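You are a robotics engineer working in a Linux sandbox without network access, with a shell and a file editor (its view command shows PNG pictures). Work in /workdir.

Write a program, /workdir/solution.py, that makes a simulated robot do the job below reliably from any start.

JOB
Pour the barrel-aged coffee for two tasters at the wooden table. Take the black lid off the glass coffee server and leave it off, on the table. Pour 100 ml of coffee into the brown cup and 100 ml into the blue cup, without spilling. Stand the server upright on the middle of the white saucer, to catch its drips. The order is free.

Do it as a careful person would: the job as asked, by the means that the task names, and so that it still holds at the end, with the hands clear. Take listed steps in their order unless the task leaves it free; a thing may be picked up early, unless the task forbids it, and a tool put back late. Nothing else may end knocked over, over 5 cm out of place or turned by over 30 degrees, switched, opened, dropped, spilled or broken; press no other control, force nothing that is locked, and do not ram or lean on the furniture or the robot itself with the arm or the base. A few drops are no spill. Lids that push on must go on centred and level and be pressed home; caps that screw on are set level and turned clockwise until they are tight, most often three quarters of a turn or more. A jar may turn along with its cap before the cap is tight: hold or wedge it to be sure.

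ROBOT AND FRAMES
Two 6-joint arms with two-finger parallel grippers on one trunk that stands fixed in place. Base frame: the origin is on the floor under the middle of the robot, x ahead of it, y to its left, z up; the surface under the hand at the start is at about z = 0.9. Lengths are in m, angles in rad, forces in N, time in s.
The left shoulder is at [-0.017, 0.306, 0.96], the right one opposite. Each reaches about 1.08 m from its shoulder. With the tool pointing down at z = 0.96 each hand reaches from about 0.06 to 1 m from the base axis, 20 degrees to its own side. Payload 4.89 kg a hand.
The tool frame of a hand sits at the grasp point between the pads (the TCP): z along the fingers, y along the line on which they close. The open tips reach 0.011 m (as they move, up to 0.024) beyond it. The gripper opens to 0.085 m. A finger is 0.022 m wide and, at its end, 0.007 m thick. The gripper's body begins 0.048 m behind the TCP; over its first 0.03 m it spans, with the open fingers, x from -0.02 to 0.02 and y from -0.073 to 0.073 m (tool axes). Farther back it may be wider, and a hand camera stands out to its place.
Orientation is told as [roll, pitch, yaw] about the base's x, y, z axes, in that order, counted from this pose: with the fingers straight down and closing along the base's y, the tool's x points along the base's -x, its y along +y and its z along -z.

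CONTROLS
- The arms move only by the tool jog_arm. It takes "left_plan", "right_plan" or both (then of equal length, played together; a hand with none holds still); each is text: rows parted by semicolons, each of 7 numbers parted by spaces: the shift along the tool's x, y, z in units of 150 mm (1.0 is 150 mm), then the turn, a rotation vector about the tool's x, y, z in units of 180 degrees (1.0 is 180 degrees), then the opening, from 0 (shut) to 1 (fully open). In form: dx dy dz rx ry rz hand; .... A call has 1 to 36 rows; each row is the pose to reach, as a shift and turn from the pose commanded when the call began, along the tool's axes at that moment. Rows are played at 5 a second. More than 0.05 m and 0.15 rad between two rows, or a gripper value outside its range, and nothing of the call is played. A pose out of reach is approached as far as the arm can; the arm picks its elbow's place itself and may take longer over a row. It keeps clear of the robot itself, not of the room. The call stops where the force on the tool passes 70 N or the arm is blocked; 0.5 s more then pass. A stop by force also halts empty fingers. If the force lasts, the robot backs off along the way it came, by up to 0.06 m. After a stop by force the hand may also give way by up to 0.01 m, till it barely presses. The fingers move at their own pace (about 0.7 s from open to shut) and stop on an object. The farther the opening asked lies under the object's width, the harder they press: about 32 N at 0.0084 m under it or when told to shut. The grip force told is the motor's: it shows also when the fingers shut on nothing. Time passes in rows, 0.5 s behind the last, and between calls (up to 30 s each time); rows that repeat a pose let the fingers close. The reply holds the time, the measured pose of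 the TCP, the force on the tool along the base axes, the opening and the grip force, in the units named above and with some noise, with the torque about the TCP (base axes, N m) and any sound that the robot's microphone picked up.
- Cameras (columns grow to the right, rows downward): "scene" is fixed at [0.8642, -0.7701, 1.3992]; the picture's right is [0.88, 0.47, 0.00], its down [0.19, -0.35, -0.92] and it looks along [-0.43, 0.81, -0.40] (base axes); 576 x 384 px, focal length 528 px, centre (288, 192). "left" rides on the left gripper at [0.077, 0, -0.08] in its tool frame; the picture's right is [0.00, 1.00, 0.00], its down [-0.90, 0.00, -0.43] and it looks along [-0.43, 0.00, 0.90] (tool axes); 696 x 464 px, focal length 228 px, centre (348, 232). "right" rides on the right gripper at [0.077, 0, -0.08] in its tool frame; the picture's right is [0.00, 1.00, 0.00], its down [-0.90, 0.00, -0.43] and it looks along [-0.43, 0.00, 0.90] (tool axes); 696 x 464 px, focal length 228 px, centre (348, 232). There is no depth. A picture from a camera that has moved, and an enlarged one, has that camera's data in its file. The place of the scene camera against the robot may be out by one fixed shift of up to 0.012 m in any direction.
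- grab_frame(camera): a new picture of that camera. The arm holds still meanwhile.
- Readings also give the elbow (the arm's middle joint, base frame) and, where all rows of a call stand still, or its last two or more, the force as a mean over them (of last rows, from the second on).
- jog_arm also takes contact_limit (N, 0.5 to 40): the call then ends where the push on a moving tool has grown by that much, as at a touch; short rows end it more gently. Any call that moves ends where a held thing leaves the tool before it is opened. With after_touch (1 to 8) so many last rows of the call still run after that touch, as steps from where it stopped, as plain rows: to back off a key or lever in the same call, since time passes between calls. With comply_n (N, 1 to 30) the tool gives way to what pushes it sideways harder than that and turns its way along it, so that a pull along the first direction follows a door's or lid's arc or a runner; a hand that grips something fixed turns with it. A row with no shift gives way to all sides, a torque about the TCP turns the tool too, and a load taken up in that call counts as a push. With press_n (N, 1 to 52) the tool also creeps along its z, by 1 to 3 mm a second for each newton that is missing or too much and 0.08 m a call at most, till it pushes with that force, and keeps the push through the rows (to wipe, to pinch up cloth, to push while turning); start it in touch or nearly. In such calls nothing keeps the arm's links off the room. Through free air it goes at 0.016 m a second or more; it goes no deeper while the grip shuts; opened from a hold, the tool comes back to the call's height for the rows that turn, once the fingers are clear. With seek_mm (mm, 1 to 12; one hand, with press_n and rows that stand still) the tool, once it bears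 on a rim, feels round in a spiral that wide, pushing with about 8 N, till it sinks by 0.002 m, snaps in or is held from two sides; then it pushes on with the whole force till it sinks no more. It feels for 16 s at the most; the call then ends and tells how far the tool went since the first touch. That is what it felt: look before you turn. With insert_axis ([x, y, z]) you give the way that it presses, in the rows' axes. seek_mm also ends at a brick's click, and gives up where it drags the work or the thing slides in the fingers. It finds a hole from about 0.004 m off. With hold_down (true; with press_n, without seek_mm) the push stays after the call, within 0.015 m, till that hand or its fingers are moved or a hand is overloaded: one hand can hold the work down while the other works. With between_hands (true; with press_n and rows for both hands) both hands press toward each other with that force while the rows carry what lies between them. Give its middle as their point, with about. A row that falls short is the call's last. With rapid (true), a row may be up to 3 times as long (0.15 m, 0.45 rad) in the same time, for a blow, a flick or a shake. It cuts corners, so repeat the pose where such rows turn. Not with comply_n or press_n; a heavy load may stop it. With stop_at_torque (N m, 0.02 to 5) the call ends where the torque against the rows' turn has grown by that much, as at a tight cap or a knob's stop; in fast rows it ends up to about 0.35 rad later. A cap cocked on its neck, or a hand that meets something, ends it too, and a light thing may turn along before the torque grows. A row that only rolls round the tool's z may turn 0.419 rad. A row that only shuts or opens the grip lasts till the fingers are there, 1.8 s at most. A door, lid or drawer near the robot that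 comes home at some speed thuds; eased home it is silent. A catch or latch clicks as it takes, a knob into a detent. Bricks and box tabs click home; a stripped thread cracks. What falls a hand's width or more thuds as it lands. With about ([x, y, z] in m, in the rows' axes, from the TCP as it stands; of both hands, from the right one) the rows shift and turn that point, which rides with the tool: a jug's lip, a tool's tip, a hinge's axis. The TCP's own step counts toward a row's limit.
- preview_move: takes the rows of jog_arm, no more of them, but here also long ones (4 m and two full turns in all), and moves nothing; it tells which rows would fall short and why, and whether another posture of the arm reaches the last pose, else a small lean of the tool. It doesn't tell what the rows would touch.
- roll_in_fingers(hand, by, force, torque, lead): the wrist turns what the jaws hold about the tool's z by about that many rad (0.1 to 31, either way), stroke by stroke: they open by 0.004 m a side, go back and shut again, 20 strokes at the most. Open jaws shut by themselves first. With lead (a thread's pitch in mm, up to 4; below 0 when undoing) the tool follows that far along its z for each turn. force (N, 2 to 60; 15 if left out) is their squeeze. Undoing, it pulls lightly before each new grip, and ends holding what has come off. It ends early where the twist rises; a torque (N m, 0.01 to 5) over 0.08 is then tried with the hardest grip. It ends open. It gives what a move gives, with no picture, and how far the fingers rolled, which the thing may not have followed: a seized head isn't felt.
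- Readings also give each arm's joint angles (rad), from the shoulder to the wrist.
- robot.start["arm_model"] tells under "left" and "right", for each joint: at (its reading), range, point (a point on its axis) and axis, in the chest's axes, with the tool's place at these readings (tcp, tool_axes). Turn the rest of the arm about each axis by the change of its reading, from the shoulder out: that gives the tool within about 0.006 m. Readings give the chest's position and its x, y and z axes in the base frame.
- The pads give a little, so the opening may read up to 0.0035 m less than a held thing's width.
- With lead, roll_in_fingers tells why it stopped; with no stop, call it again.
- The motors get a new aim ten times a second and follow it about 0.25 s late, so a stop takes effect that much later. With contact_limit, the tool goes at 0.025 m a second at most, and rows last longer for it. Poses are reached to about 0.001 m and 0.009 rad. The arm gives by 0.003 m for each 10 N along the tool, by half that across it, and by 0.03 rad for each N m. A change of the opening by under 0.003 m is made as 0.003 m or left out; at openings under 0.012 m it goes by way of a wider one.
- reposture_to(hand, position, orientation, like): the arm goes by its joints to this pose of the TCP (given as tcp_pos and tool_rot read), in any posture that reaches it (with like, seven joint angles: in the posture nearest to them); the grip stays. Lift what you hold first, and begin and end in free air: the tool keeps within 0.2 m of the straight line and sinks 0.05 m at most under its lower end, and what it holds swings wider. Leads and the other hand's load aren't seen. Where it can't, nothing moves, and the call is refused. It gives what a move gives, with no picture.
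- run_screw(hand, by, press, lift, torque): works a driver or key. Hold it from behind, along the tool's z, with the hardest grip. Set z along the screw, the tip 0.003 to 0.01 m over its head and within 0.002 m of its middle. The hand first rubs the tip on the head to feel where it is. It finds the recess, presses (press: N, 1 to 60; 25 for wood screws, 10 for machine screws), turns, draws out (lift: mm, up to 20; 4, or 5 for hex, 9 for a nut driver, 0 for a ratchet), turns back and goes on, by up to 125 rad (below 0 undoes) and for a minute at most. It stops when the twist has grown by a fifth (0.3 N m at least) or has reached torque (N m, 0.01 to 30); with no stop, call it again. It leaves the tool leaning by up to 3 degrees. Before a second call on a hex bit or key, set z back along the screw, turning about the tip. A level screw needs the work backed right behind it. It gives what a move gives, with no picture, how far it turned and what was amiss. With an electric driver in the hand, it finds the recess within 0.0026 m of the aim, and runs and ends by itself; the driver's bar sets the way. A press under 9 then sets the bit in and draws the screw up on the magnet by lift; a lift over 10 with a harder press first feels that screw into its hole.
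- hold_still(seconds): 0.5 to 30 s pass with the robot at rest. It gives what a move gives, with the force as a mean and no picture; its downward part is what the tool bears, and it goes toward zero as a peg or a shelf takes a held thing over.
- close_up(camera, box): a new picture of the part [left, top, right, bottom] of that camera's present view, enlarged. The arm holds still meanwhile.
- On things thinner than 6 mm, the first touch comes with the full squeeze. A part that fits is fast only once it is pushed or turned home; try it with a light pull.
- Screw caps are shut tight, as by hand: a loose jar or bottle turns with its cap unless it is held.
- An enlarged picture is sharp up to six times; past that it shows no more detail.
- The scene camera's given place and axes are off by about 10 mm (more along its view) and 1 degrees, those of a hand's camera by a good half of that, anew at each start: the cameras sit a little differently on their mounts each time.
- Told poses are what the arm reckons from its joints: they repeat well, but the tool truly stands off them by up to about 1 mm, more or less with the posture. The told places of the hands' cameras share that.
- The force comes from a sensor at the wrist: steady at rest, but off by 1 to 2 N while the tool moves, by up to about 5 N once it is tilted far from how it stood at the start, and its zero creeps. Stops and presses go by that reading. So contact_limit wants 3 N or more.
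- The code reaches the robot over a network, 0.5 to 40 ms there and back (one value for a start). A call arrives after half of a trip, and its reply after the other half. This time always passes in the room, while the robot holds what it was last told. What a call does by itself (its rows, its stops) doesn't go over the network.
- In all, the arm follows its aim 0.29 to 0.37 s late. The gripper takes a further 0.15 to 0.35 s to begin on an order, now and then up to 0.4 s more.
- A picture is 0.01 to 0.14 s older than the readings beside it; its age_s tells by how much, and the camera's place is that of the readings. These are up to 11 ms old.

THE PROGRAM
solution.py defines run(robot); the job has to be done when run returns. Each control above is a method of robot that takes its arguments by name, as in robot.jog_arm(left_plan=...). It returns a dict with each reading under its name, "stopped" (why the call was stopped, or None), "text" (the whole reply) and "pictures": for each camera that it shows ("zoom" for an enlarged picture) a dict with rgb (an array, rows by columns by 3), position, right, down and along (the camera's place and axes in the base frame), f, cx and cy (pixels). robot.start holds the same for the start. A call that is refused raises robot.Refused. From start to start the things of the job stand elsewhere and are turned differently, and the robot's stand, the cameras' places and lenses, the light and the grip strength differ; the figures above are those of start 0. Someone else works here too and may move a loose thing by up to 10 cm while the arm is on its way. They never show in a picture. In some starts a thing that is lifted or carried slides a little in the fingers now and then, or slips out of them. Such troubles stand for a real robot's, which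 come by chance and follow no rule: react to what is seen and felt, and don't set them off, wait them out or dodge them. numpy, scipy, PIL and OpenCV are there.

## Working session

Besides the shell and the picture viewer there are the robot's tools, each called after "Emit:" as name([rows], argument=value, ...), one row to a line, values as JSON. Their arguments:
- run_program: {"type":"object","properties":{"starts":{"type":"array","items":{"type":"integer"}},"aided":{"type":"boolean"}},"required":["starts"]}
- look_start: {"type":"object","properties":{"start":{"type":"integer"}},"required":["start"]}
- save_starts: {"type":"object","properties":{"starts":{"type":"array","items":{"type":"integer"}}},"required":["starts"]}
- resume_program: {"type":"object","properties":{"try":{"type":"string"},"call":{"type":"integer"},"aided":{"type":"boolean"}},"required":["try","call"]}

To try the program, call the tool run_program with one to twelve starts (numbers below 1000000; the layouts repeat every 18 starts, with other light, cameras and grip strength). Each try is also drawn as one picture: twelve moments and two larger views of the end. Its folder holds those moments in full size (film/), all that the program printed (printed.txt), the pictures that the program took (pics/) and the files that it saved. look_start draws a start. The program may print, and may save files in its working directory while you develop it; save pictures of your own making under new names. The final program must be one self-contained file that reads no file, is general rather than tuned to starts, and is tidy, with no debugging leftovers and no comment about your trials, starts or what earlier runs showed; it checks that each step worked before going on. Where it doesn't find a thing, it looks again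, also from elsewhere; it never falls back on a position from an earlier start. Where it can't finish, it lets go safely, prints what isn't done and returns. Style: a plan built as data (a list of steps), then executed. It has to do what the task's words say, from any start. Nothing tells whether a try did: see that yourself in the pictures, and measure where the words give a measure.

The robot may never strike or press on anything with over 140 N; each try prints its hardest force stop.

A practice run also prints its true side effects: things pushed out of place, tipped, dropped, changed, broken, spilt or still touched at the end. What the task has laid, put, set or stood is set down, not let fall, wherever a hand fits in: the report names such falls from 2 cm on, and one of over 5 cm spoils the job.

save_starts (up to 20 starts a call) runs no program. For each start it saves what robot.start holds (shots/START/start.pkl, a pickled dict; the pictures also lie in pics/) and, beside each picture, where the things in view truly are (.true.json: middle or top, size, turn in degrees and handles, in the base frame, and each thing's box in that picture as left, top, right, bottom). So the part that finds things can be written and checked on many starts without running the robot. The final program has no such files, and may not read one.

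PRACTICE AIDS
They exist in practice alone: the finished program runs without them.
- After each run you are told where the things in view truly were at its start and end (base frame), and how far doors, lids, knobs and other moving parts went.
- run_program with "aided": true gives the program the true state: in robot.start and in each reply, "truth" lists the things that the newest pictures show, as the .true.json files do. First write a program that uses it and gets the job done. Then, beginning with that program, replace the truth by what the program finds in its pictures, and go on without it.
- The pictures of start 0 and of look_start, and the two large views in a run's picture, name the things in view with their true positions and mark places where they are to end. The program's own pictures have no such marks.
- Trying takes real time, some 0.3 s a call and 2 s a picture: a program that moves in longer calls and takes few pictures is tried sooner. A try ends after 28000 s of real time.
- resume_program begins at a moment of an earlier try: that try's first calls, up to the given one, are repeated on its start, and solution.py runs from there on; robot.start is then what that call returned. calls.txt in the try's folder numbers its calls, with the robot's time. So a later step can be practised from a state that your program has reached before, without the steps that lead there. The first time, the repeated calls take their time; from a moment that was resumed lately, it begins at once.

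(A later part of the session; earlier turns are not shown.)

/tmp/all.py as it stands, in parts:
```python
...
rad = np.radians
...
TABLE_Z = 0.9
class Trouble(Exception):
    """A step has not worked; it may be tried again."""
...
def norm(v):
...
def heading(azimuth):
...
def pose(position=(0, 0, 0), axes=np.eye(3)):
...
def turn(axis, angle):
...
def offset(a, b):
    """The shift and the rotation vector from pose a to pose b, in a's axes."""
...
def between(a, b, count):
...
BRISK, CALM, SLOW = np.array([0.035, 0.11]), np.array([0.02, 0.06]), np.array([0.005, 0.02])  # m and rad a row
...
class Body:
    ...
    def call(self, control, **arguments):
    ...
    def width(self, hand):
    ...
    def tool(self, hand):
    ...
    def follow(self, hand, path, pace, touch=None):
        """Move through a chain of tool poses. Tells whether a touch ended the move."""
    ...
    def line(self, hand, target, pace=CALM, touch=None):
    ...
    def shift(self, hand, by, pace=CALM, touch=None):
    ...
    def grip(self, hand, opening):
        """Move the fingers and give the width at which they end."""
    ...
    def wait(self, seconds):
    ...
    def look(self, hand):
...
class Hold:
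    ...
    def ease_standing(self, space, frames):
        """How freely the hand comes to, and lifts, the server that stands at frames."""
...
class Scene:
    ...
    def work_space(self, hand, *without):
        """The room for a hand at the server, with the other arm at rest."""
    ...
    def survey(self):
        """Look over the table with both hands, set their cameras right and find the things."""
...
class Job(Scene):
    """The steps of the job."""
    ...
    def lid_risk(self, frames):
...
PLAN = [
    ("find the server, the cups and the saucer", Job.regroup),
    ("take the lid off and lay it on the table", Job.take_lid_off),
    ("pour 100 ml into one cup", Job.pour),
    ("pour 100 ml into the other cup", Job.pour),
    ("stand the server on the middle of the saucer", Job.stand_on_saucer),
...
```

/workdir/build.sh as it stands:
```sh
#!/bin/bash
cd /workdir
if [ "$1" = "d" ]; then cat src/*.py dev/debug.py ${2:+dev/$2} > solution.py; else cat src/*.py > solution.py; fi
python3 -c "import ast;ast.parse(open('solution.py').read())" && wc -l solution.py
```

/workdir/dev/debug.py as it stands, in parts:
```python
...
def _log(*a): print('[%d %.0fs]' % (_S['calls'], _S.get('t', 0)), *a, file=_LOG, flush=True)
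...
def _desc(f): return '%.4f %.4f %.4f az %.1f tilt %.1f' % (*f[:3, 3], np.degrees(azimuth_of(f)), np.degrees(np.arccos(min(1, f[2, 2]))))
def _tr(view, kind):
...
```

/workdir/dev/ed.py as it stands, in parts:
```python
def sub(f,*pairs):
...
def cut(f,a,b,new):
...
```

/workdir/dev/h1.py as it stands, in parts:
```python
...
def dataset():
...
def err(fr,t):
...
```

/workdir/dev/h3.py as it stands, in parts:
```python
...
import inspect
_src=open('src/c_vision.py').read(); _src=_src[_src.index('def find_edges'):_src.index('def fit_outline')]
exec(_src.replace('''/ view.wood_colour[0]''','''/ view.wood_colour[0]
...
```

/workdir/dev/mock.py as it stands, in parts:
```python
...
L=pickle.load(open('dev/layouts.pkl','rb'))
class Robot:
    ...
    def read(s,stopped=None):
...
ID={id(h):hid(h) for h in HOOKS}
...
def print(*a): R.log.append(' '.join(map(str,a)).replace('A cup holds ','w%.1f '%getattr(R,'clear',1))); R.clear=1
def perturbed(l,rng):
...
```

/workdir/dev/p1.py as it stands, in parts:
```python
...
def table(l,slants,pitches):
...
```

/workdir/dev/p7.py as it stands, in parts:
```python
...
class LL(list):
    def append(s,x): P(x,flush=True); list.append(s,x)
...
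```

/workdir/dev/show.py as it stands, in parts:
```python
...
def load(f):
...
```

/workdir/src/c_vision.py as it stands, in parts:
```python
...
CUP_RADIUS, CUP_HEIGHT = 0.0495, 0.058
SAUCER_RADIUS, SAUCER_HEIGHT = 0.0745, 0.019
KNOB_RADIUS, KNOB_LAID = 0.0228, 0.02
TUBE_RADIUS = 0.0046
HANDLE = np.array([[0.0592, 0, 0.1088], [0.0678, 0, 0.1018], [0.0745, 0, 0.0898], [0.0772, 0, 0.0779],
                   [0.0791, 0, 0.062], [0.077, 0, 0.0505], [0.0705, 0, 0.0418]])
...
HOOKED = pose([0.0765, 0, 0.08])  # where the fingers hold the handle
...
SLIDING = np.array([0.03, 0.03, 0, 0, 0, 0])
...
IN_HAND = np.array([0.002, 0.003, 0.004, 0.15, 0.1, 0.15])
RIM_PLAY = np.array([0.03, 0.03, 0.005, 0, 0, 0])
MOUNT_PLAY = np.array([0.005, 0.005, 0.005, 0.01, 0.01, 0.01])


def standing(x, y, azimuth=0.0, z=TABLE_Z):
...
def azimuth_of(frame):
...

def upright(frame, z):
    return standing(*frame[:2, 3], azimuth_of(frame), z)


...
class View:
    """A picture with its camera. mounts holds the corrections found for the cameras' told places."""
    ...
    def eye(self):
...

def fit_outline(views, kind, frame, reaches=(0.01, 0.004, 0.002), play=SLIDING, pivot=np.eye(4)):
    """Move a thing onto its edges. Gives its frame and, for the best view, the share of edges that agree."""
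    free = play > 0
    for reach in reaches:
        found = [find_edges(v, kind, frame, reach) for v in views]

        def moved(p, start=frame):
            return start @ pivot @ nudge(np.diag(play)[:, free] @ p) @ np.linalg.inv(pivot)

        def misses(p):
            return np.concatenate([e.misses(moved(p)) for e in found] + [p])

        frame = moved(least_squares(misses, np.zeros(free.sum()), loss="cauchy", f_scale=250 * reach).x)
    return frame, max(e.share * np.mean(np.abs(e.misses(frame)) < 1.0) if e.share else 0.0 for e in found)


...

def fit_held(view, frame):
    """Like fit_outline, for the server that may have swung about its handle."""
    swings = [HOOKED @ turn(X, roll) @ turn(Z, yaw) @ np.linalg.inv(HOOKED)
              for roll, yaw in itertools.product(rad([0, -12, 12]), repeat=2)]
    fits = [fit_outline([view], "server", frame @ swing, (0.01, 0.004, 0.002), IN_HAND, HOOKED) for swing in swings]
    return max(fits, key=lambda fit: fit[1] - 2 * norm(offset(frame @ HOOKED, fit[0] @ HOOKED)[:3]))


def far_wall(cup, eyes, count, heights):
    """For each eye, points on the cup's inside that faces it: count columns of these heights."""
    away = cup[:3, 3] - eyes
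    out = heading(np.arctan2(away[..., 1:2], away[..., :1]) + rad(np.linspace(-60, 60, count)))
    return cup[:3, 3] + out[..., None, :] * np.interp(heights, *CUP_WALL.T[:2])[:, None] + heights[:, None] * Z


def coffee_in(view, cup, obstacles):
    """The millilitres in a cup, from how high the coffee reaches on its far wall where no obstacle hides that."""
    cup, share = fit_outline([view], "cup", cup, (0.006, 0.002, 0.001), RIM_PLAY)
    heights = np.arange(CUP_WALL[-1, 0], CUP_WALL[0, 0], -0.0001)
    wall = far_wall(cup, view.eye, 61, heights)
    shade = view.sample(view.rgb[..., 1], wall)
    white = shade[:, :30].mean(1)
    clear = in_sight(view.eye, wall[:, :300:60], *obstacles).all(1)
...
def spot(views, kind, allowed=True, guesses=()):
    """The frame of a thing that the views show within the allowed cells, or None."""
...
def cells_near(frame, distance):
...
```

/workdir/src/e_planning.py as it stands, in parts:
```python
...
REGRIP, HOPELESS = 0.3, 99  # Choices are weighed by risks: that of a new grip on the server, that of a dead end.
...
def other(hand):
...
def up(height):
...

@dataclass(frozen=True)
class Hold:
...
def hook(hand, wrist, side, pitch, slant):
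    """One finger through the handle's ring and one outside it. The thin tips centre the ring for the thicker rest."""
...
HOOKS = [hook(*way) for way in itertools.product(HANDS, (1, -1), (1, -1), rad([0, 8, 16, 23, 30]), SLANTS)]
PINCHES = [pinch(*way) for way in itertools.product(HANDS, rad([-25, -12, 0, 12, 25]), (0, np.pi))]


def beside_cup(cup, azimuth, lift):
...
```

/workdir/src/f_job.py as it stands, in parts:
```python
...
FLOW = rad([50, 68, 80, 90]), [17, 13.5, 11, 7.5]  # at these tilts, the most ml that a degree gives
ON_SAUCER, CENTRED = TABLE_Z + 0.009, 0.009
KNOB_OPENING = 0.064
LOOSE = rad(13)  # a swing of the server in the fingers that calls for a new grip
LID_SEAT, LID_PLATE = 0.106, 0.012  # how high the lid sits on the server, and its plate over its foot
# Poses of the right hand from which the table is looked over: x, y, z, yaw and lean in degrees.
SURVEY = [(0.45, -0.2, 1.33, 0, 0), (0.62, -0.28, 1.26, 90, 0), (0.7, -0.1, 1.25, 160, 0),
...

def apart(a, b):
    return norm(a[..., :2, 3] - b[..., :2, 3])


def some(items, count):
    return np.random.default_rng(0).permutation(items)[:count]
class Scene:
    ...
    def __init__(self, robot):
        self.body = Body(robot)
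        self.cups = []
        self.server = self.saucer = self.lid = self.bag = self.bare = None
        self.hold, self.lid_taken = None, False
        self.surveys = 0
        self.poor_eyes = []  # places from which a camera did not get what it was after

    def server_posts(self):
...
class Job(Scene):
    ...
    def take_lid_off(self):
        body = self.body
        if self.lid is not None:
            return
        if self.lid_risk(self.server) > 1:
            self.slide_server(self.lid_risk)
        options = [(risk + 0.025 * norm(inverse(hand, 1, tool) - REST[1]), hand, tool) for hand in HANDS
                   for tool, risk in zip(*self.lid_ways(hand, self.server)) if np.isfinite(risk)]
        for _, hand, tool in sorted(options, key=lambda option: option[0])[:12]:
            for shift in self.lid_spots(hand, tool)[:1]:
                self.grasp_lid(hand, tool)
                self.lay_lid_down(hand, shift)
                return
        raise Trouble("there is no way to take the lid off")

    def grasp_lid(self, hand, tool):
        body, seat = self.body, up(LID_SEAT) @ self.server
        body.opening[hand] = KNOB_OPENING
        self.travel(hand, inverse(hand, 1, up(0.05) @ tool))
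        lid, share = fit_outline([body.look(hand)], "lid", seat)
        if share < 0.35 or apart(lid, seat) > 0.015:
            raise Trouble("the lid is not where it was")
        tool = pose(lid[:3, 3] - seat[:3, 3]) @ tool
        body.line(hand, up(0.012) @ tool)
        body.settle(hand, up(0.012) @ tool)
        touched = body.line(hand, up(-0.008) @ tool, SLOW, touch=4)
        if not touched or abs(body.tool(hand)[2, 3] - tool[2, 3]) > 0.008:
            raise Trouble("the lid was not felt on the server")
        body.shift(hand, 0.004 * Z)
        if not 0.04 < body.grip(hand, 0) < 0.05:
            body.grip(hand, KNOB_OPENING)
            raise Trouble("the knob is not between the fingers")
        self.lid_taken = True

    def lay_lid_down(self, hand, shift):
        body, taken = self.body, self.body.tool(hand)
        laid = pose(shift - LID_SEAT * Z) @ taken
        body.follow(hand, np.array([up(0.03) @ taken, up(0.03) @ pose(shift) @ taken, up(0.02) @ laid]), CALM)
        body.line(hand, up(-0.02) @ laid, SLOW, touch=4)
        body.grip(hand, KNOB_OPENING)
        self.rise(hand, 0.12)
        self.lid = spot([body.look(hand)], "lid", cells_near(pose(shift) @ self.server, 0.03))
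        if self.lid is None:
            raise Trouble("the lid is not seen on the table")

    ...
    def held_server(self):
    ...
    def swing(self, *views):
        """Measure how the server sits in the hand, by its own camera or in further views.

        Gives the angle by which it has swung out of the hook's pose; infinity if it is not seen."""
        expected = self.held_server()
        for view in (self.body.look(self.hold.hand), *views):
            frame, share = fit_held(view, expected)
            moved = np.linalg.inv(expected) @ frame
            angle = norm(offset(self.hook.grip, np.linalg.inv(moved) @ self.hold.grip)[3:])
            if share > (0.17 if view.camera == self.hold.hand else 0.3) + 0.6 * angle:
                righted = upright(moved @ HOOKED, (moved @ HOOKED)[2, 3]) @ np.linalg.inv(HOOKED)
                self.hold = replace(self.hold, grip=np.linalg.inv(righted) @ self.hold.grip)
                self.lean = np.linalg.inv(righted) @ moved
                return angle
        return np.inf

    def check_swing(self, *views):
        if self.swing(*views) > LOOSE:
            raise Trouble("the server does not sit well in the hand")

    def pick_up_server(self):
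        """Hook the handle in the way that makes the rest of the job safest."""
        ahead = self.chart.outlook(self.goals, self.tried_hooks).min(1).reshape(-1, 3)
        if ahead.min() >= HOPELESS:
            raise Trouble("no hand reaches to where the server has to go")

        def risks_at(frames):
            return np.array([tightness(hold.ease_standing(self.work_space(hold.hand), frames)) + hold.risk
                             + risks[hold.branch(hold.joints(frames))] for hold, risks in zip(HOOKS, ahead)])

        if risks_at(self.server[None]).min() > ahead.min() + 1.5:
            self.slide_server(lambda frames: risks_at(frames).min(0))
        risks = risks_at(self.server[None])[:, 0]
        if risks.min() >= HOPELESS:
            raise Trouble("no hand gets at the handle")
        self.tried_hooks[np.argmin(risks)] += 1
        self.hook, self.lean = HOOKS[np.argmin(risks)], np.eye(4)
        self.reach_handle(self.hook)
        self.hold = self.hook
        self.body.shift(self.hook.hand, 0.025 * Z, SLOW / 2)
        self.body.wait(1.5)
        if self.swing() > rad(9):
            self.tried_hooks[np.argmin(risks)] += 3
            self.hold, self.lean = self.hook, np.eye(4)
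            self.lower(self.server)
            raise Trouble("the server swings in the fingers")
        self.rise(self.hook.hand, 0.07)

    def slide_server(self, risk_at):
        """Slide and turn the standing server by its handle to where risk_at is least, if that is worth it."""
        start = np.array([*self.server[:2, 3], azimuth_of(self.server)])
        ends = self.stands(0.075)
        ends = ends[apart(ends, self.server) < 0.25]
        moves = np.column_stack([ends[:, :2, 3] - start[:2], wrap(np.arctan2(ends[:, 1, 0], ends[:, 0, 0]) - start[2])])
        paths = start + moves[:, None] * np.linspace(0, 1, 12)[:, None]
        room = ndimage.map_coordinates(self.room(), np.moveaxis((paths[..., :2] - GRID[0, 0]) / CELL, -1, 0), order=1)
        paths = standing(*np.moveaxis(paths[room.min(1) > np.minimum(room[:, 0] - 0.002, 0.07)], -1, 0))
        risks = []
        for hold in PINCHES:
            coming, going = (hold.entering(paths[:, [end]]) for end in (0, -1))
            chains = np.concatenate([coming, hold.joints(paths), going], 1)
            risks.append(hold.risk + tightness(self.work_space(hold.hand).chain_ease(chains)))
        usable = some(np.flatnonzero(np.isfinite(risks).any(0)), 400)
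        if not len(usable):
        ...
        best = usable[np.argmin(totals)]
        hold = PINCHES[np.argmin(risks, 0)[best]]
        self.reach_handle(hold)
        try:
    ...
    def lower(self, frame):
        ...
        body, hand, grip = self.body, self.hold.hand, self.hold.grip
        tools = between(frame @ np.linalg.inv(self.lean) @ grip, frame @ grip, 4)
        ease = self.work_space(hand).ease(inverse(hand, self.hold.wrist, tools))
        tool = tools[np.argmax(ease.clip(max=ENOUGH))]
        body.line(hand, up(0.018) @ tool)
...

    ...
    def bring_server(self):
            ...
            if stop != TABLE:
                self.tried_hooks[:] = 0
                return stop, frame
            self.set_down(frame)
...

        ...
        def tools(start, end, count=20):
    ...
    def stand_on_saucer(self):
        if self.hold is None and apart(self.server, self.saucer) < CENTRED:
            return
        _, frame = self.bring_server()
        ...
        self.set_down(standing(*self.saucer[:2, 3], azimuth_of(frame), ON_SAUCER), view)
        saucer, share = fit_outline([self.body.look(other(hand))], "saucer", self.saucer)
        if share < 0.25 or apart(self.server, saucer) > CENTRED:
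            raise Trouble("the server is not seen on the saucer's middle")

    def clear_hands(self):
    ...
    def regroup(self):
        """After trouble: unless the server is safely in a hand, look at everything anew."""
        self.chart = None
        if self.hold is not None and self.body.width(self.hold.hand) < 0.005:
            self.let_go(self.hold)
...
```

View /workdir/dev/o.png

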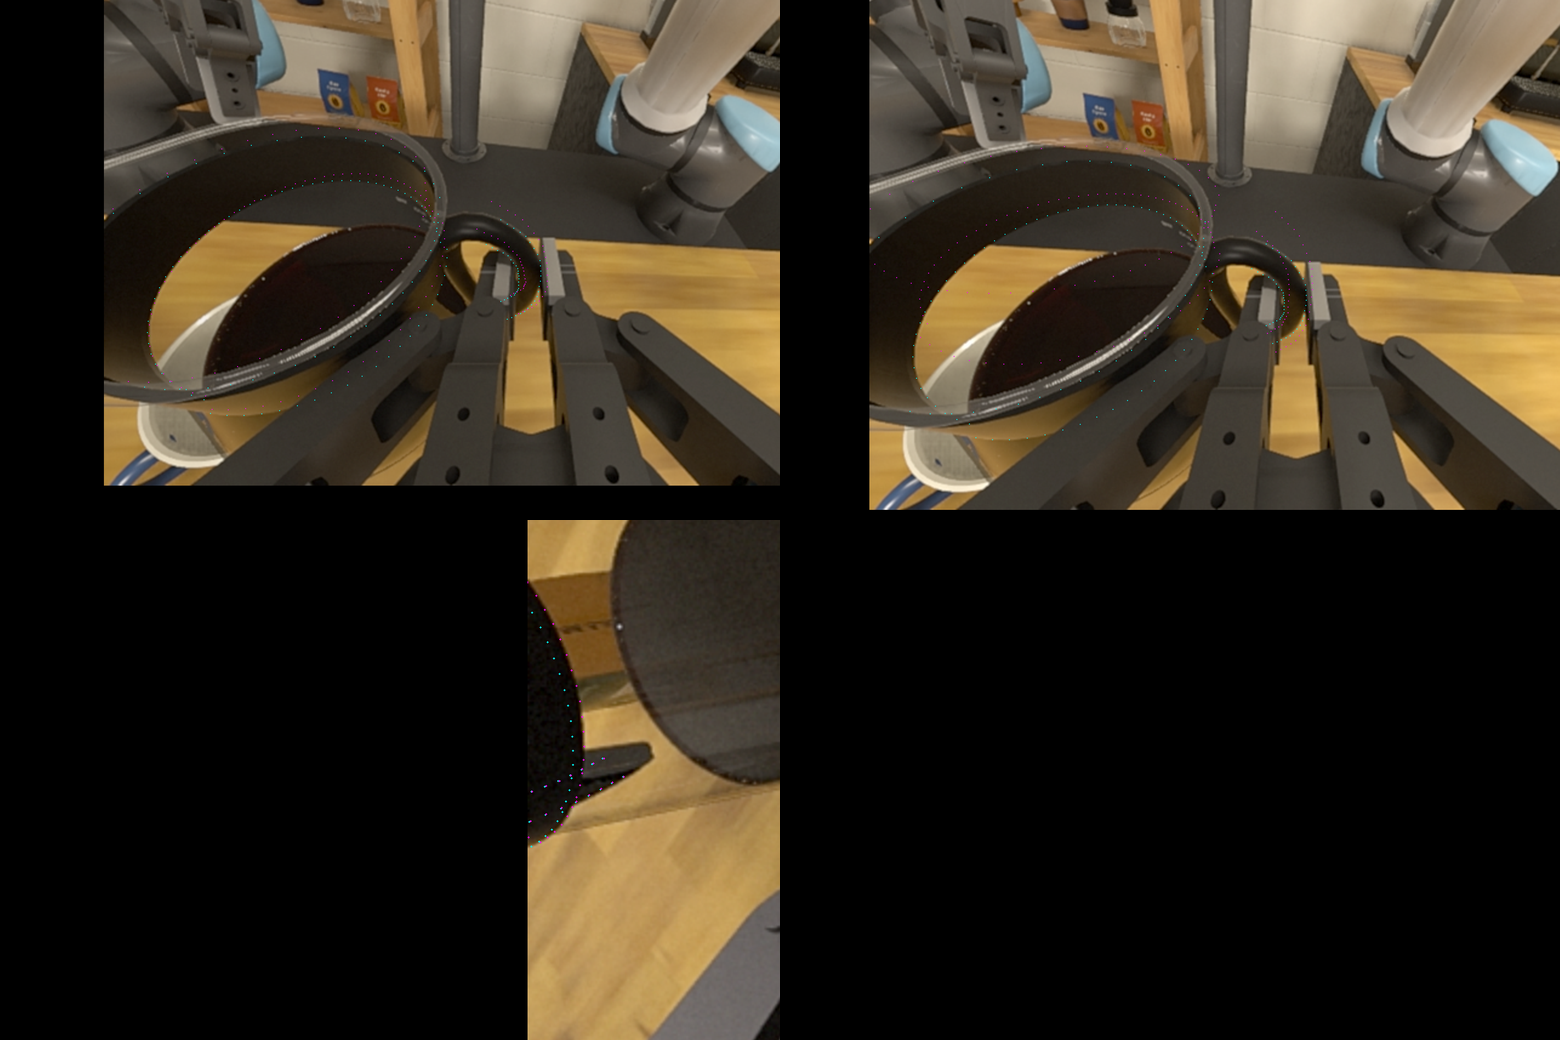

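```bash
cd /workdir && export OMP_NUM_THREADS=1 OPENBLAS_NUM_THREADS=1; cat > dev/h8.py <<'E'
exec(open('dev/h1.py').read().split("if __name__=='__main__':\n    D=")[0])
D=dataset(); OUT=[]
for f,t in D:
    v,d=load(f); frame=d['before']
    swings = [HOOKED @ turn(X, roll) @ turn(Z, yaw) @ np.linalg.inv(HOOKED) for roll, yaw in itertools.product(rad([0, -12, 12]), repeat=2)]
    fits = [fit_outline([v], "server", frame @ s, (0.01, 0.004, 0.002), IN_HAND, HOOKED) for s in swings]
    fits.append(fit_outline([v], "server", frame, (0.004, 0.002), IN_HAND, HOOKED))
    OUT.append((f,t,frame,fits))
pickle.dump(OUT,open('/tmp/h8.pkl','wb'))
E
python3 dev/h8.py; cat > dev/h9.py <<'E'
exec(open('dev/h1.py').read().split("if __name__=='__main__':\n    D=")[0])
O=pickle.load(open('/tmp/h8.pkl','rb'))
for n,w in itertools.product((9,10),(0,0.15,0.3,0.5)):
    R=[]
    for f,t,frame,fits in O:
        def merit(fit):
            o=offset(frame@HOOKED,fit[0]@HOOKED); return fit[1]-2*norm(o[:3])-w*norm(o[3:])
        fr,s=max(fits[:n],key=merit); R.append((*err(fr,t),s,np.degrees(norm(offset(frame,fr)[3:]))))
    R=np.array(R); bad=(R[:,0]>5.5)|(abs(R[:,1])>5)|(abs(R[:,2])>4)
    print(n,w,'pos med %.1f p95 %.1f max %.1f'%tuple(np.percentile(R[:,0],[50,95,100])),'az rms %.1f tilt rms %.1f'%(np.sqrt((R[:,1]**2).mean()),np.sqrt((R[:,2]**2).mean())),'bad',bad.sum())
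    if n==10 and w==0.3:
        for i in np.argsort(R[:,3]-0.6*rad(R[:,4]))[:10]: print('   ',O[i][0][5:-11],R[i,:3],'%.2f'%R[i,3],'chg %.1f'%R[i,4],'T',O[i][1]['tilt'])
# share of wrong fits
W=[s for f,t,frame,fits in O for fr,s in fits if err(fr,t)[0]>12]
print(len(W),np.percentile(W,[50,90,99,100])*100)
E
python3 dev/h9.py
```

```text
9 0 pos med 1.9 p95 4.3 max 8.2 az rms 2.9 tilt rms 1.3 bad 23
9 0.15 pos med 1.9 p95 4.2 max 8.2 az rms 2.7 tilt rms 1.2 bad 21
9 0.3 pos med 1.9 p95 4.2 max 8.2 az rms 2.6 tilt rms 1.2 bad 20
9 0.5 pos med 1.9 p95 4.1 max 8.2 az rms 2.5 tilt rms 1.2 bad 16
10 0 pos med 1.9 p95 4.1 max 6.0 az rms 2.8 tilt rms 1.1 bad 17
10 0.15 pos med 1.9 p95 4.1 max 6.0 az rms 2.5 tilt rms 1.0 bad 15
10 0.3 pos med 1.9 p95 4.1 max 6.0 az rms 2.5 tilt rms 1.0 bad 15
    040_start68/v123 [ 1.6 -2.4  2.1] 0.26 chg 7.2 T 0
    040_start60/v091 [ 4.7 -0.7  1.5] 0.25 chg 4.6 T 3
    040_start60/v146 [ 4.1 -0.2  0.6] 0.23 chg 3.2 T 2
    041_start72/v091 [ 4.4 -3.4  2.1] 0.25 chg 4.1 T 0
    041_start72/v143 [5.  2.4 1.9] 0.25 chg 3.1 T 0
    041_start75/v196 [ 3.1 -2.1  1.2] 0.25 chg 2.8 T 1
    041_start78/v131 [ 2.8 -3.7  1.3] 0.26 chg 3.0 T 0
    040_start68/v205 [ 0.7 -3.   2.2] 0.26 chg 3.1 T 0
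    041_start78/v132 [ 2.7 -3.7  1.3] 0.26 chg 2.9 T 0
    040_start60/v078 [ 2.7 -1.6  2. ] 0.28 chg 4.6 T 1
10 0.5 pos med 1.9 p95 4.1 max 6.0 az rms 2.4 tilt rms 1.0 bad 13
291 [12.4 22.9 31.4 33.7]
```

```bash
cd /workdir && export OMP_NUM_THREADS=1 OPENBLAS_NUM_THREADS=1; cat > /tmp/e1.py <<'E'
import sys; sys.path.insert(0,'dev')
from ed import sub, cut
cut('src/c_vision.py','def fit_held(view, frame):','def far_wall(','''def fit_held(view, frame):
    """Like fit_outline, for the server that may have swung about its handle."""
    swings = [HOOKED @ turn(X, roll) @ turn(Z, yaw) @ np.linalg.inv(HOOKED)
              for roll, yaw in itertools.product(rad([0, -12, 12]), repeat=2)]
    starts = [(frame, NEAR_BY)] + [(frame @ swing, ALL_ROUND) for swing in swings]

    def merit(fit):
        moved = offset(frame @ HOOKED, fit[0] @ HOOKED)
        return fit[1] - 2 * norm(moved[:3]) - 0.3 * norm(moved[3:])

    return max((fit_outline([view], "server", *start, IN_HAND, HOOKED) for start in starts), key=merit)


def stands_on_middle(views, server, saucer):
    """Whether the views show the server upright on the saucer's middle. Off the middle, it leans."""
    centred = standing(*saucer[:2, 3], azimuth_of(server), ON_SAUCER)
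    frame, share = max((fit_outline(views, "server", centred, reaches, LEANING, pose(0.125 * Z))
                        for reaches in (NEAR_BY, ALL_ROUND)), key=lambda fit: fit[1])
    return share > 0.25 and apart(frame, saucer) < 0.013 and frame[2, 2] > math.cos(rad(6))


''')
sub('src/c_vision.py',
 'reaches=(0.01, 0.004, 0.002), play=SLIDING','reaches=ALL_ROUND, play=SLIDING',
 'RIM_PLAY = np.array','LEANING = np.array([0.004, 0.004, 0.002, 0.1, 0.1, 0.15])\nRIM_PLAY = np.array',
 'MOUNT_PLAY = np.array([0.005, 0.005, 0.005, 0.01, 0.01, 0.01])\n','MOUNT_PLAY = np.array([0.005, 0.005, 0.005, 0.01, 0.01, 0.01])\nNEAR_BY, ALL_ROUND = (0.004, 0.002), (0.01, 0.004, 0.002)  # how far edges are searched, pass by pass\n',
 'SAUCER_RADIUS, SAUCER_HEIGHT = 0.0745, 0.019\n','SAUCER_RADIUS, SAUCER_HEIGHT = 0.0745, 0.019\nON_SAUCER = TABLE_Z + 0.009\n',
 'def upright(frame, z):','def apart(a, b):\n    return norm(a[..., :2, 3] - b[..., :2, 3])\n\n\ndef upright(frame, z):',
 'KNOB_RADIUS, KNOB_LAID = 0.0228, 0.02\n','KNOB_RADIUS, KNOB_LAID = 0.0228, 0.02\nLID_SEAT, LID_PLATE = 0.106, 0.012  # how high the lid sits on the server, and its plate over its foot\n')
sub('src/f_job.py',
 'ON_SAUCER, CENTRED = TABLE_Z + 0.009, 0.009\n','',
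 'LID_SEAT, LID_PLATE = 0.106, 0.012  # how high the lid sits on the server, and its plate over its foot\n','',
 'def apart(a, b):\n    return norm(a[..., :2, 3] - b[..., :2, 3])\n\n\n','')
E
python3 /tmp/e1.py; cat > dev/h10.py <<'E'
exec(open('dev/h1.py').read().split("if __name__=='__main__':\n    D=")[0])
for run in sorted(glob.glob('runs/03[67]_start*')+glob.glob('runs/04*_start*')):
    sv=sorted(glob.glob(run+'/survey*.pkl')); fs=sorted(glob.glob(run+'/v*_server.pkl'))
    if not fs: continue
    d=pickle.load(open(fs[-1],'rb')); out=[]
    for s in sv:
        S=pickle.load(open(s,'rb')); V=[View(c,p,d['mounts'],op) for c,p,t_,op in S]
        T={t['name']:t for c,p,t_,op in S for t in t_ or []}
        t=T['coffee server']; a=rad(t['yaw']); c=np.array(t['centre'][:2])+0.0113*heading(a)[:2]
        lid=[x for n,x in T.items() if 'lid' in n][0]
        seat=standing(*c,0,t['foot_top_z'][0]+LID_SEAT); fr,sh=fit_outline(V,'lid',seat)
        per=[fit_outline([v],'lid',seat,NEAR_BY)[1] for v in V]
        out.append('%s %.2f/%.0fmm/med%.2f'%('ON ' if lid['centre'][2]>0.98 else 'off',sh,apart(fr,seat)*1000,np.median(per)))
        if lid['centre'][2]<0.98:
            f=spot(V,'lid',~cells_near(seat,0.07)); out[-1]+=' spot '+('None' if f is None else '%.0fmm'%(1000*norm(f[:2,3]-lid['centre'][:2])))
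    print(run[5:],*out)
E
python3 dev/h10.py
```

```text
036_start40 ON  0.99/1mm/med0.72
036_start44 ON  0.89/2mm/med0.61
037_start37 ON  1.00/1mm/med0.91
037_start39 ON  0.82/1mm/med0.74
037_start43 ON  0.94/1mm/med0.88
037_start46 ON  0.85/1mm/med0.56
037_start47 ON  0.90/2mm/med0.81
037_start49 ON  0.90/4mm/med0.27
037_start50 ON  0.97/1mm/med0.65
037_start51 ON  0.93/0mm/med0.00
037_start53 ON  1.00/2mm/med0.00
037_start54 ON  0.94/2mm/med0.30
037_start56 ON  0.99/1mm/med0.24
037_start58 ON  0.97/0mm/med0.74
040_start59 ON  0.88/3mm/med0.72
040_start60 ON  0.99/2mm/med0.23
040_start61 ON  1.00/1mm/med0.88
040_start62 ON  0.79/3mm/med0.76
040_start63 ON  1.00/1mm/med0.81 off 0.53/3mm/med0.24 spot 1mm
040_start64 ON  1.00/3mm/med0.65
040_start65 ON  0.97/3mm/med0.76
040_start66 ON  1.00/0mm/med0.76
040_start67 ON  0.90/2mm/med0.44
040_start68 ON  0.93/2mm/med0.56
040_start69 ON  0.94/2mm/med0.00
040_start70 ON  0.86/1mm/med0.00
041_start101 ON  1.00/1mm/med0.87 off 0.39/14mm/med0.09 spot 1mm
041_start71 ON  1.00/1mm/med0.00 off 0.39/6mm/med0.00 spot 1mm
041_start72 ON  0.99/2mm/med0.28 off 0.42/8mm/med0.28 spot 2mm
041_start73 ON  0.94/0mm/med0.89
041_start74 ON  0.99/2mm/med0.37
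041_start75 ON  0.99/2mm/med0.73
041_start76 ON  0.97/1mm/med0.69
041_start77 ON  0.90/1mm/med0.72
041_start78 ON  1.00/2mm/med0.35 off 0.28/12mm/med0.00 spot 1mm off 0.56/9mm/med0.26 spot 1mm
041_start79 ON  0.96/1mm/med0.86
041_start83 ON  0.83/2mm/med0.78
041_start85 ON  0.88/3mm/med0.44 off 0.29/7mm/med0.24 spot 2mm
```

```bash
cd /workdir && export OMP_NUM_THREADS=1 OPENBLAS_NUM_THREADS=1; cat > /tmp/e2.py <<'E'
import sys; sys.path.insert(0,'dev')
from ed import sub, cut
F='src/f_job.py'
sub(F,
'        self.hold, self.lid_taken = None, False\n','        self.hold, self.lid_off, self.on_middle = None, False, False\n',
'''        self.lid = spot(views, "lid", ~np.any([cells_near(f, 0.07) for f in [server, *cups]], 0)) \\
            if self.lid_taken else None
''','''        self.on_middle = apart(server, saucer) < 0.02 and stands_on_middle(views, server, saucer)
        if self.lid_off:
            self.lid = spot(views, "lid", ~np.any([cells_near(f, 0.07) for f in [server, *cups]], 0))
            self.lid_off = self.lid is not None or fit_outline(views, "lid", up(LID_SEAT) @ server)[1] < 0.65
''',
'''        if self.lid is not None:
            return
        if self.lid_risk''','''        if self.lid_off:
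            if self.lid is None:
                print("The lid is off the server, but is not to be seen on the table.")
            return
        if self.lid_risk''',
'        self.lid_taken = True\n','        self.lid_off = True\n',
'''        body.follow(hand, np.array([up(0.03) @ taken, up(0.03) @ pose(shift) @ taken, up(0.02) @ laid]), CALM)
        body.line(hand, up(-0.02) @ laid, SLOW, touch=4)
        body.grip(hand, KNOB_OPENING)
''','''        try:
            body.follow(hand, np.array([up(0.03) @ taken, up(0.03) @ pose(shift) @ taken, up(0.02) @ laid]), CALM)
        finally:
            if body.width(hand) > 0.03:
                body.shift(hand, (laid[2, 3] - 0.02 - body.tool(hand)[2, 3]) * Z, SLOW, touch=4)
            body.grip(hand, KNOB_OPENING)
''',
'''        expected = self.held_server()
        for view in (self.body.look(self.hold.hand), *views):
            frame, share = fit_held(view, expected)
            moved = np.linalg.inv(expected) @ frame
            angle = norm(offset(self.hook.grip, np.linalg.inv(moved) @ self.hold.grip)[3:])
            if share > (0.17 if view.camera == self.hold.hand else 0.3) + 0.6 * angle:
''','''        expected = self.held_server()
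        for view in (self.body.look(self.hold.hand), *views):
            frame, share = fit_held(view, expected @ self.lean)
            moved = np.linalg.inv(expected) @ frame
            if share > (0.15 if view.camera == self.hold.hand else 0.3) + 0.6 * norm(offset(self.lean, moved)[3:]):
                angle = norm(offset(self.hook.grip, np.linalg.inv(moved) @ self.hold.grip)[3:])
''',
'''        if self.swing(*views) > LOOSE:
            raise''','''        if self.swing(*views) > LOOSE:
            self.tried_hooks[HOOKS.index(self.hook)] += 3
            raise''',
'''        self.tried_hooks[np.argmin(risks)] += 1
        self.hook, self.lean = HOOKS[np.argmin(risks)], np.eye(4)
''','''        best = np.argmin(risks)
        self.tried_hooks[best] += 1
        self.hook, self.lean = HOOKS[best], np.eye(4)
''',
'            self.tried_hooks[np.argmin(risks)] += 3\n','            self.tried_hooks[best] += 3\n',
'''                self.tried_hooks[:] = 0
''','',
'''        self.poor_eyes = []
        print''','''        self.poor_eyes, self.tried_hooks[:] = [], 0
        print''',
'''        tools = between(frame @ np.linalg.inv(self.lean) @ grip, frame @ grip, 4)
''','''        tools = between(frame @ np.linalg.inv(self.lean) @ grip, frame @ grip, 4)
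        tools[:, :2, 3] += frame[:2, 3] - (tools @ np.linalg.inv(grip) @ self.lean)[:, :2, 3]
''',
'''        if self.hold is None and apart(self.server, self.saucer) < CENTRED:
''','''        if self.on_middle:
''',
'''        saucer, share = fit_outline([self.body.look(other(hand))], "saucer", self.saucer)
        if share < 0.25 or apart(self.server, saucer) > CENTRED:
            raise Trouble("the server is not seen on the saucer's middle")
''','''        views = [self.body.look(other(hand)), self.body.look(hand)]
        saucer, share = fit_outline(views[:1], "saucer", self.saucer)
        if share < 0.25 or not stands_on_middle(views, self.server, saucer):
            raise Trouble("the server is not seen upright on the saucer's middle")
''',
'''        self.chart = None
        if self.hold is not None and self.body.width''','''        self.chart = None
        if self.hold is not None and self.body.width''',
'''        start = np.array([*self.server[:2, 3], azimuth_of(self.server)])
        ends = self.stands''','''        if self.server[2, 3] > TABLE_Z + 0.004:
            return
        start = np.array([*self.server[:2, 3], azimuth_of(self.server)])
        ends = self.stands''',
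'for hold in PINCHES:','for hold in SLIDING_HOLDS:',
'hold = PINCHES[np.argmin','hold = SLIDING_HOLDS[np.argmin')
sub('src/e_planning.py','@dataclass(frozen=True)','@dataclass(frozen=True, eq=False)',
'(0, np.pi))]\n','(0, np.pi))]\nSLIDING_HOLDS = PINCHES + [replace(hold, risk=hold.risk + REGRIP) for hold in HOOKS if hold.risk < 0.1]\n')
E
python3 /tmp/e2.py; grep -n "lid_taken\|CENTRED" src/*.py dev/*.py | head; cat dev/mockall.sh; sed -n 1,200p dev/mock.py
```

```text
#!/bin/bash
cd /workdir; export OMP_NUM_THREADS=1 OPENBLAS_NUM_THREADS=1
echo "$@" | tr ' ' '\n' | xargs -P2 -I{} sh -c 'timeout 400 python3 dev/mock.py {} || echo {} TIMEOUT' 2>&1 | sed 's/ 99 ml.//g; s/calls.*gap -[0-9]*//; s/ c1.0/ c/g; s/\/s0//g; s/Could not [^:]*:/!/g' | sort -n | cut -c1-300
import sys,pickle,glob,time,traceback
src=''.join(open(f).read() for f in sorted(glob.glob('src/*.py'))); exec(compile(src,'all.py','exec')); open('/tmp/all.py','w').write(src)
import linecache; linecache.cache['all.py']=(len(src),None,src.splitlines(True),'all.py')
np.set_printoptions(precision=2,suppress=True,linewidth=200)
L=pickle.load(open('dev/layouts.pkl','rb'))
class Robot:
    class Refused(Exception): pass
    def __init__(s,i):
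        st=pickle.load(open(f'shots/{i}/start.pkl','rb')); s.q={h:np.delete(st[h+'_joint angles'],2) for h in HANDS}; s.w={h:0.085 for h in HANDS}; s.start=s.read(); s.n=0; s.mingap=1; s.rows=0
    def read(s,stopped=None):
        r={'stopped':stopped}
        for h in HANDS:
            T=forward(h,s.q[h]); r[h+'_tcp_pos']=T[:3,3]; r[h+'_tool_rot']=Rotation.from_matrix((T@FINGERS_DOWN)[:3,:3]).as_euler('xyz'); r[h+'_joint angles']=np.insert(s.q[h],2,0); r[h+'_gripper_width']=s.w[h]
        return r
    def jog_arm(s,left_plan=None,right_plan=None,contact_limit=None,**k):
        h='left' if left_plan else 'right'; rows=np.array([[float(a) for a in r.split()] for r in (left_plan or right_plan).split(';')]); s.n+=1; s.rows+=len(rows)
        assert len(rows)<=36
        T0=forward(h,s.q[h]); P=np.array([T0]+[T0@nudge(r[:6]*ROW_UNITS) for r in rows]); d=offset(P[:-1],P[1:])
        assert norm(d[:,:3]).max()<0.05 and norm(d[:,3:]).max()<0.15
        down=contact_limit and P[-1][2,3]<T0[2,3]-0.005 and norm(P[-1][:2,3]-T0[:2,3])<0.003
        if down: P=np.array([T0,up(0.008)@P[-1]])
        for T in P[1:]:
            q=inverse(h,np.sign(s.q[h][4]),T)
            if np.isnan(q[0]): s.log.append('UNREACH:'+','.join(f.name for f in traceback.extract_stack()[-8:-3])+str(s.q[h].round(2))); continue
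            if np.abs(q-s.q[h]).max()>1.2: s.log.append('JUMP')
            s.q[h]=q
            j=s.job
            if j.cups:
                sp=replace(j.space(h),posts=j.posts(['server'])); g=float(sp.gap(q))
                if g<0.002 and T[2,3]>0.97:
                    c,r=covering(h,q,sp.opening); gs=[float(post_gap(c[1:],r[1:],p[None])) for p in sp.posts]+[float(ball_gap(c,r,sp.centres,sp.radii)-0.015)]; k=int(np.argmin(gs))
                    s.log.append('near:%s:%s:%.0f'%([f.name for f in traceback.extract_stack() if f.name not in ('call','jog','follow','jog_arm','line','shift')][-1],'self' if gs[k]>g+1e-6 else 'arm' if k==len(sp.posts) else sp.posts[k][:3].round(2),np.floor(g*200)*5))
                s.mingap=min(s.mingap,g)
        o=rows[-1,6]*0.085; s.w[h]=o if o>0 else (0.045 if s.w[h]>0.04 else 0.011)
        return s.read('as much as was asked' if down else None)
    def preview_move(s,**k): return {'text':'every row is in reach','stopped':None}
    def reposture_to(s,hand,like,**k): s.q[hand]=np.delete(like,2); return s.read()
class FV:
    def __init__(s,cam,eye): s.camera=cam; s.eye=eye; s.wood_colour=np.ones(3)
Body.look=lambda s,h: FV(h,(s.tool(h)@CAMERA_MOUNT)[:3,3]); Body.zoom=lambda s,v,*a:v
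fit_outline=lambda views,kind,frame,*a:(frame,1.0)
def search(views,kind,**k): return [(GRID[k['allowed']].mean(0),1.0)]
def coffee_in(view,cup,obs):
    R.clear=min(getattr(R,'clear',1),in_sight(view.eye,far_wall(cup,view.eye,61,np.linspace(0.053,0.029,5)),*obs).all(1).mean())
    j=R.job; key=tuple(cup[:2,3]); t=np.degrees(np.arccos(min(1,j.held_server()[2,2]))) if j.hold else 0
    left=min(R.left,np.interp(t,[40,50,60,65,70,75,80,85,90,95],[640,490,330,260,195,140,90,50,20,0])); R.vol[key]=R.vol.get(key,0)+R.left-left; R.left=left; return R.vol[key]
def identify(s,views):
    l=R.l
    if s.server is None: s.server=standing(*l['server'])
    s.cups=[standing(*c[:2]) for c in l['cups']]; s.saucer=standing(*l['saucer']); B=l['server'][0]>0.7
    s.bare=(GRID[...,0]>0.2)&(GRID[...,0]<1.2)&((GRID[...,1]<0.39)&(GRID[...,1]>-0.65) if B else (GRID[...,1]>-0.39))
    for n,x,y,a,size in l['other']:
        if 'bag' in n: s.bag=np.array([x,y])
        d=GRID-(x,y); s.bare&=~((abs(d@[np.cos(a),np.sin(a)])<size[0]/2)&(abs(d@[-np.sin(a),np.cos(a)])<size[1]/2))
Scene.identify=identify
_init=Job.__init__
def init(s,r): _init(s,r); r.job=s
Job.__init__=init
def hid(h):
    z=h.grip[:3,2]; g=np.linalg.inv(HOOKED@turn(Y,-rad(10)))@h.grip; z=g[:3,2]
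    return '%s%+d/%+d/p%.0f/s%.0f'%(h.hand[0].upper(),h.wrist,np.sign(z[1]),abs(np.degrees(np.arcsin(z[2]))),abs(np.degrees(np.arctan(z[0]/z[1]))))
ID={id(h):hid(h) for h in HOOKS}
fit_held=lambda v,f:(f,1.0); fit_standing=lambda v,f:(f,1.0); spot=lambda v,k,a,**_:standing(*GRID[a].mean(0))
Body.wait=lambda s,t:None
_lo=Scene.lookouts
def lo(s,*a):
    r=_lo(s,*a); s._sight=r[1][:1].sum(); return r
Scene.lookouts=lo
_w=Scene.watch
def w(s,h,kind,*a):
    r=_w(s,h,kind,*a); R.log.append('%s%.1f'%(kind[0],s._sight)); return r
Scene.watch=w
_ca=Job.carry
def ca(s,f):
    _ca(s,f)
    if f[2,3]>1.005: R.log.append('HIGH%.0f'%(f[2,3]*1000-991))
Job.carry=ca
_sd=Job.set_down
def sd(s,f,*a): R.log.append('(%.2f,%.2f,%.0f)'%(*f[:2,3],np.degrees(azimuth_of(f)))); _sd(s,f,*a)
Job.set_down=sd
_rh=Job.reach_handle
def rh(s,hold,*a): R.log.append(ID.get(id(hold),'pinch '+hold.hand)); return _rh(s,hold,*a)
Job.reach_handle=rh
import builtins
def print(*a): R.log.append(' '.join(map(str,a)).replace('A cup holds ','w%.1f '%getattr(R,'clear',1))); R.clear=1
def perturbed(l,rng):
    l=pickle.loads(pickle.dumps(l))
    for _ in range(100):
        k=rng.integers(4); d=heading(rng.uniform(0,7))[:2]*rng.uniform(0.05,0.1)
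        P=[np.array(l['server'][:2]),*[np.array(c[:2]) for c in l['cups']],np.array(l['saucer'])]; p=P[k]+d
        O=[np.array(o[1:3]) for o in l['other']]
        if min(norm(p-x) for i,x in enumerate(P+O) if i!=k)>0.16 and 0.27<p[0]<1.06 and -0.32<p[1]<0.32:
            if k==0: l['server']=(*p,l['server'][2]+rng.uniform(-0.5,0.5))
            elif k==3: l['saucer']=p
            else: l['cups'][k-1]=(*p,0)
            R.log.append(f'moved {k} to {p}'); return l
    return l
for a in sys.argv[1:]:
    n=int(a); i=n%18; R=Robot(i); R.log=[]; R.l=L[i] if n<18 else perturbed(L[i],np.random.default_rng(n)); R.left=300; R.vol={}; t=time.time()
    try: run(R)
    except Exception: traceback.print_exc(limit=-3)
    builtins.print(n,'%.0fs calls %d rows %d gap %.0f'%(time.time()-t,R.n,R.rows,R.mingap*1000),*[x for k,x in enumerate(R.log) if k==0 or x!=R.log[k-1]],flush=True)
```

```bash
cd /workdir && export OMP_NUM_THREADS=1 OPENBLAS_NUM_THREADS=1; sed -i 's/^Body.wait=lambda s,t:None/Body.wait=lambda s,t:None; stands_on_middle=lambda *a:True/' dev/mock.py
cat >> dev/debug.py <<'E'
_som = stands_on_middle
def stands_on_middle(views, server, saucer):
    _S['quiet'] = True
    c = standing(*saucer[:2, 3], azimuth_of(server), ON_SAUCER)
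    f, s = max((fit_outline(views, "server", c, r, LEANING, pose(0.125 * Z)) for r in (NEAR_BY, ALL_ROUND)), key=lambda fit: fit[1])
    r = _som(views, server, saucer); _S['quiet'] = False
    _log('middle', r, len(views), 'off %.1f' % (apart(f, saucer) * 1000), _desc(f), 'share %.2f' % s, _tr(views[-1], 'server'))
    return r
E
cat > dev/y20.py <<'E'

def _weigh(self):
    h = self.hold.hand; self.body.wait(2); r = self.body.call('hold_still', seconds=3); return r[h + '_contact_force'][2]
_cs = Job.check_swing
def _cs2(self, *v):
    _cs(self, *v)
    if v: _S['w0'] = _weigh(self)
Job.check_swing = _cs2
_po = Job.pour
def _po2(self):
    _po(self); w = _weigh(self); _log('WEIGHT', _S['w0'], w, 'ml %.0f' % ((w - _S['w0']) / 0.00981))
PLAN[2] = (PLAN[2][0], _po2); PLAN[3] = (PLAN[3][0], _po2)
E
time dev/mockall.sh 47 11 13 1
```

```text
1 66s  R-1/+1/p8/s6 c w1.0 c w1.0 s0.7 (0.37,-0.05,-70) Done.
11 42s  pinch left R-1/+1/p8 HIGH70 c w1.0 (0.70,-0.17,-40) R+1/+1/p16/s12 HIGH70 c w1.0 s0.7 (0.40,0.02,50) Done.
13 99s  L+1/-1/p23/s12 (0.50,-0.05,-40) R-1/+1/p16/s6 c w1.0 c w1.0 (0.38,0.19,0) L+1/+1/p30/s12 s0.7 (1.06,0.11,-170) Done.
47 10s calls 56 rows 922 gap 102 moved 0 to [0.94 0.09] ! there is no way to take the lid off. Not done: take the lid off and lay it on the table; pour 100 ml into one cup; pour 100 ml into the other cup; stand the server on the middle of the saucer; take the hands clear.
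real	1m51.141s
user	3m12.883s
sys	0m22.775s
```

```bash
cd /workdir && export OMP_NUM_THREADS=1 OPENBLAS_NUM_THREADS=1; cat > /tmp/m47.py <<'E'
import sys; sys.argv=['x']
exec(open('dev/mock.py').read())
n=47; i=n%18; R=Robot(i); R.log=[]; R.l=perturbed(L[i],np.random.default_rng(n)); j=Job(R); j.survey()
builtins.print(R.l)
for h in HOOKS+PINCHES:
    e=h.ease_standing(j.work_space(h.hand),j.server[None])
    if e[0]>0: builtins.print(ID.get(id(h)),h.risk,e)
builtins.print(j.lid_risk(j.server))
E
python3 /tmp/m47.py
```

```text
{'cups': [(np.float64(1.012648976575757), np.float64(-0.052456493672563595), np.float64(2.5307274153917776)), (np.float64(1.0427611533848196), np.float64(-0.2135194830601049), np.float64(3.3335788713091694))], 'other': [('kitchen scale', np.float64(0.56), np.float64(0.23), np.float64(-1.5707963267948966), [0.17, 0.22, 0.018]), ('teaspoon', np.float64(0.57), np.float64(-0.23), np.float64(-0.10471975511965978), [0.14, 0.029, 0.014]), ('coffee bag', np.float64(0.892), np.float64(-0.287), np.float64(-1.9024088846738192), [0.107, 0.075, 0.184])], 'server': (np.float64(0.936141042168573), np.float64(0.09436441419847719), np.float64(-0.8849671609105201)), 'saucer': array([0.4 , 0.02])}
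inf
```

```bash
cd /workdir && sed -i 's/replace(hold, risk=hold.risk + REGRIP)/replace(hold, risk=hold.risk + 1)/' src/e_planning.py && ./build.sh d y20.py
```

```text
1712 solution.py
```

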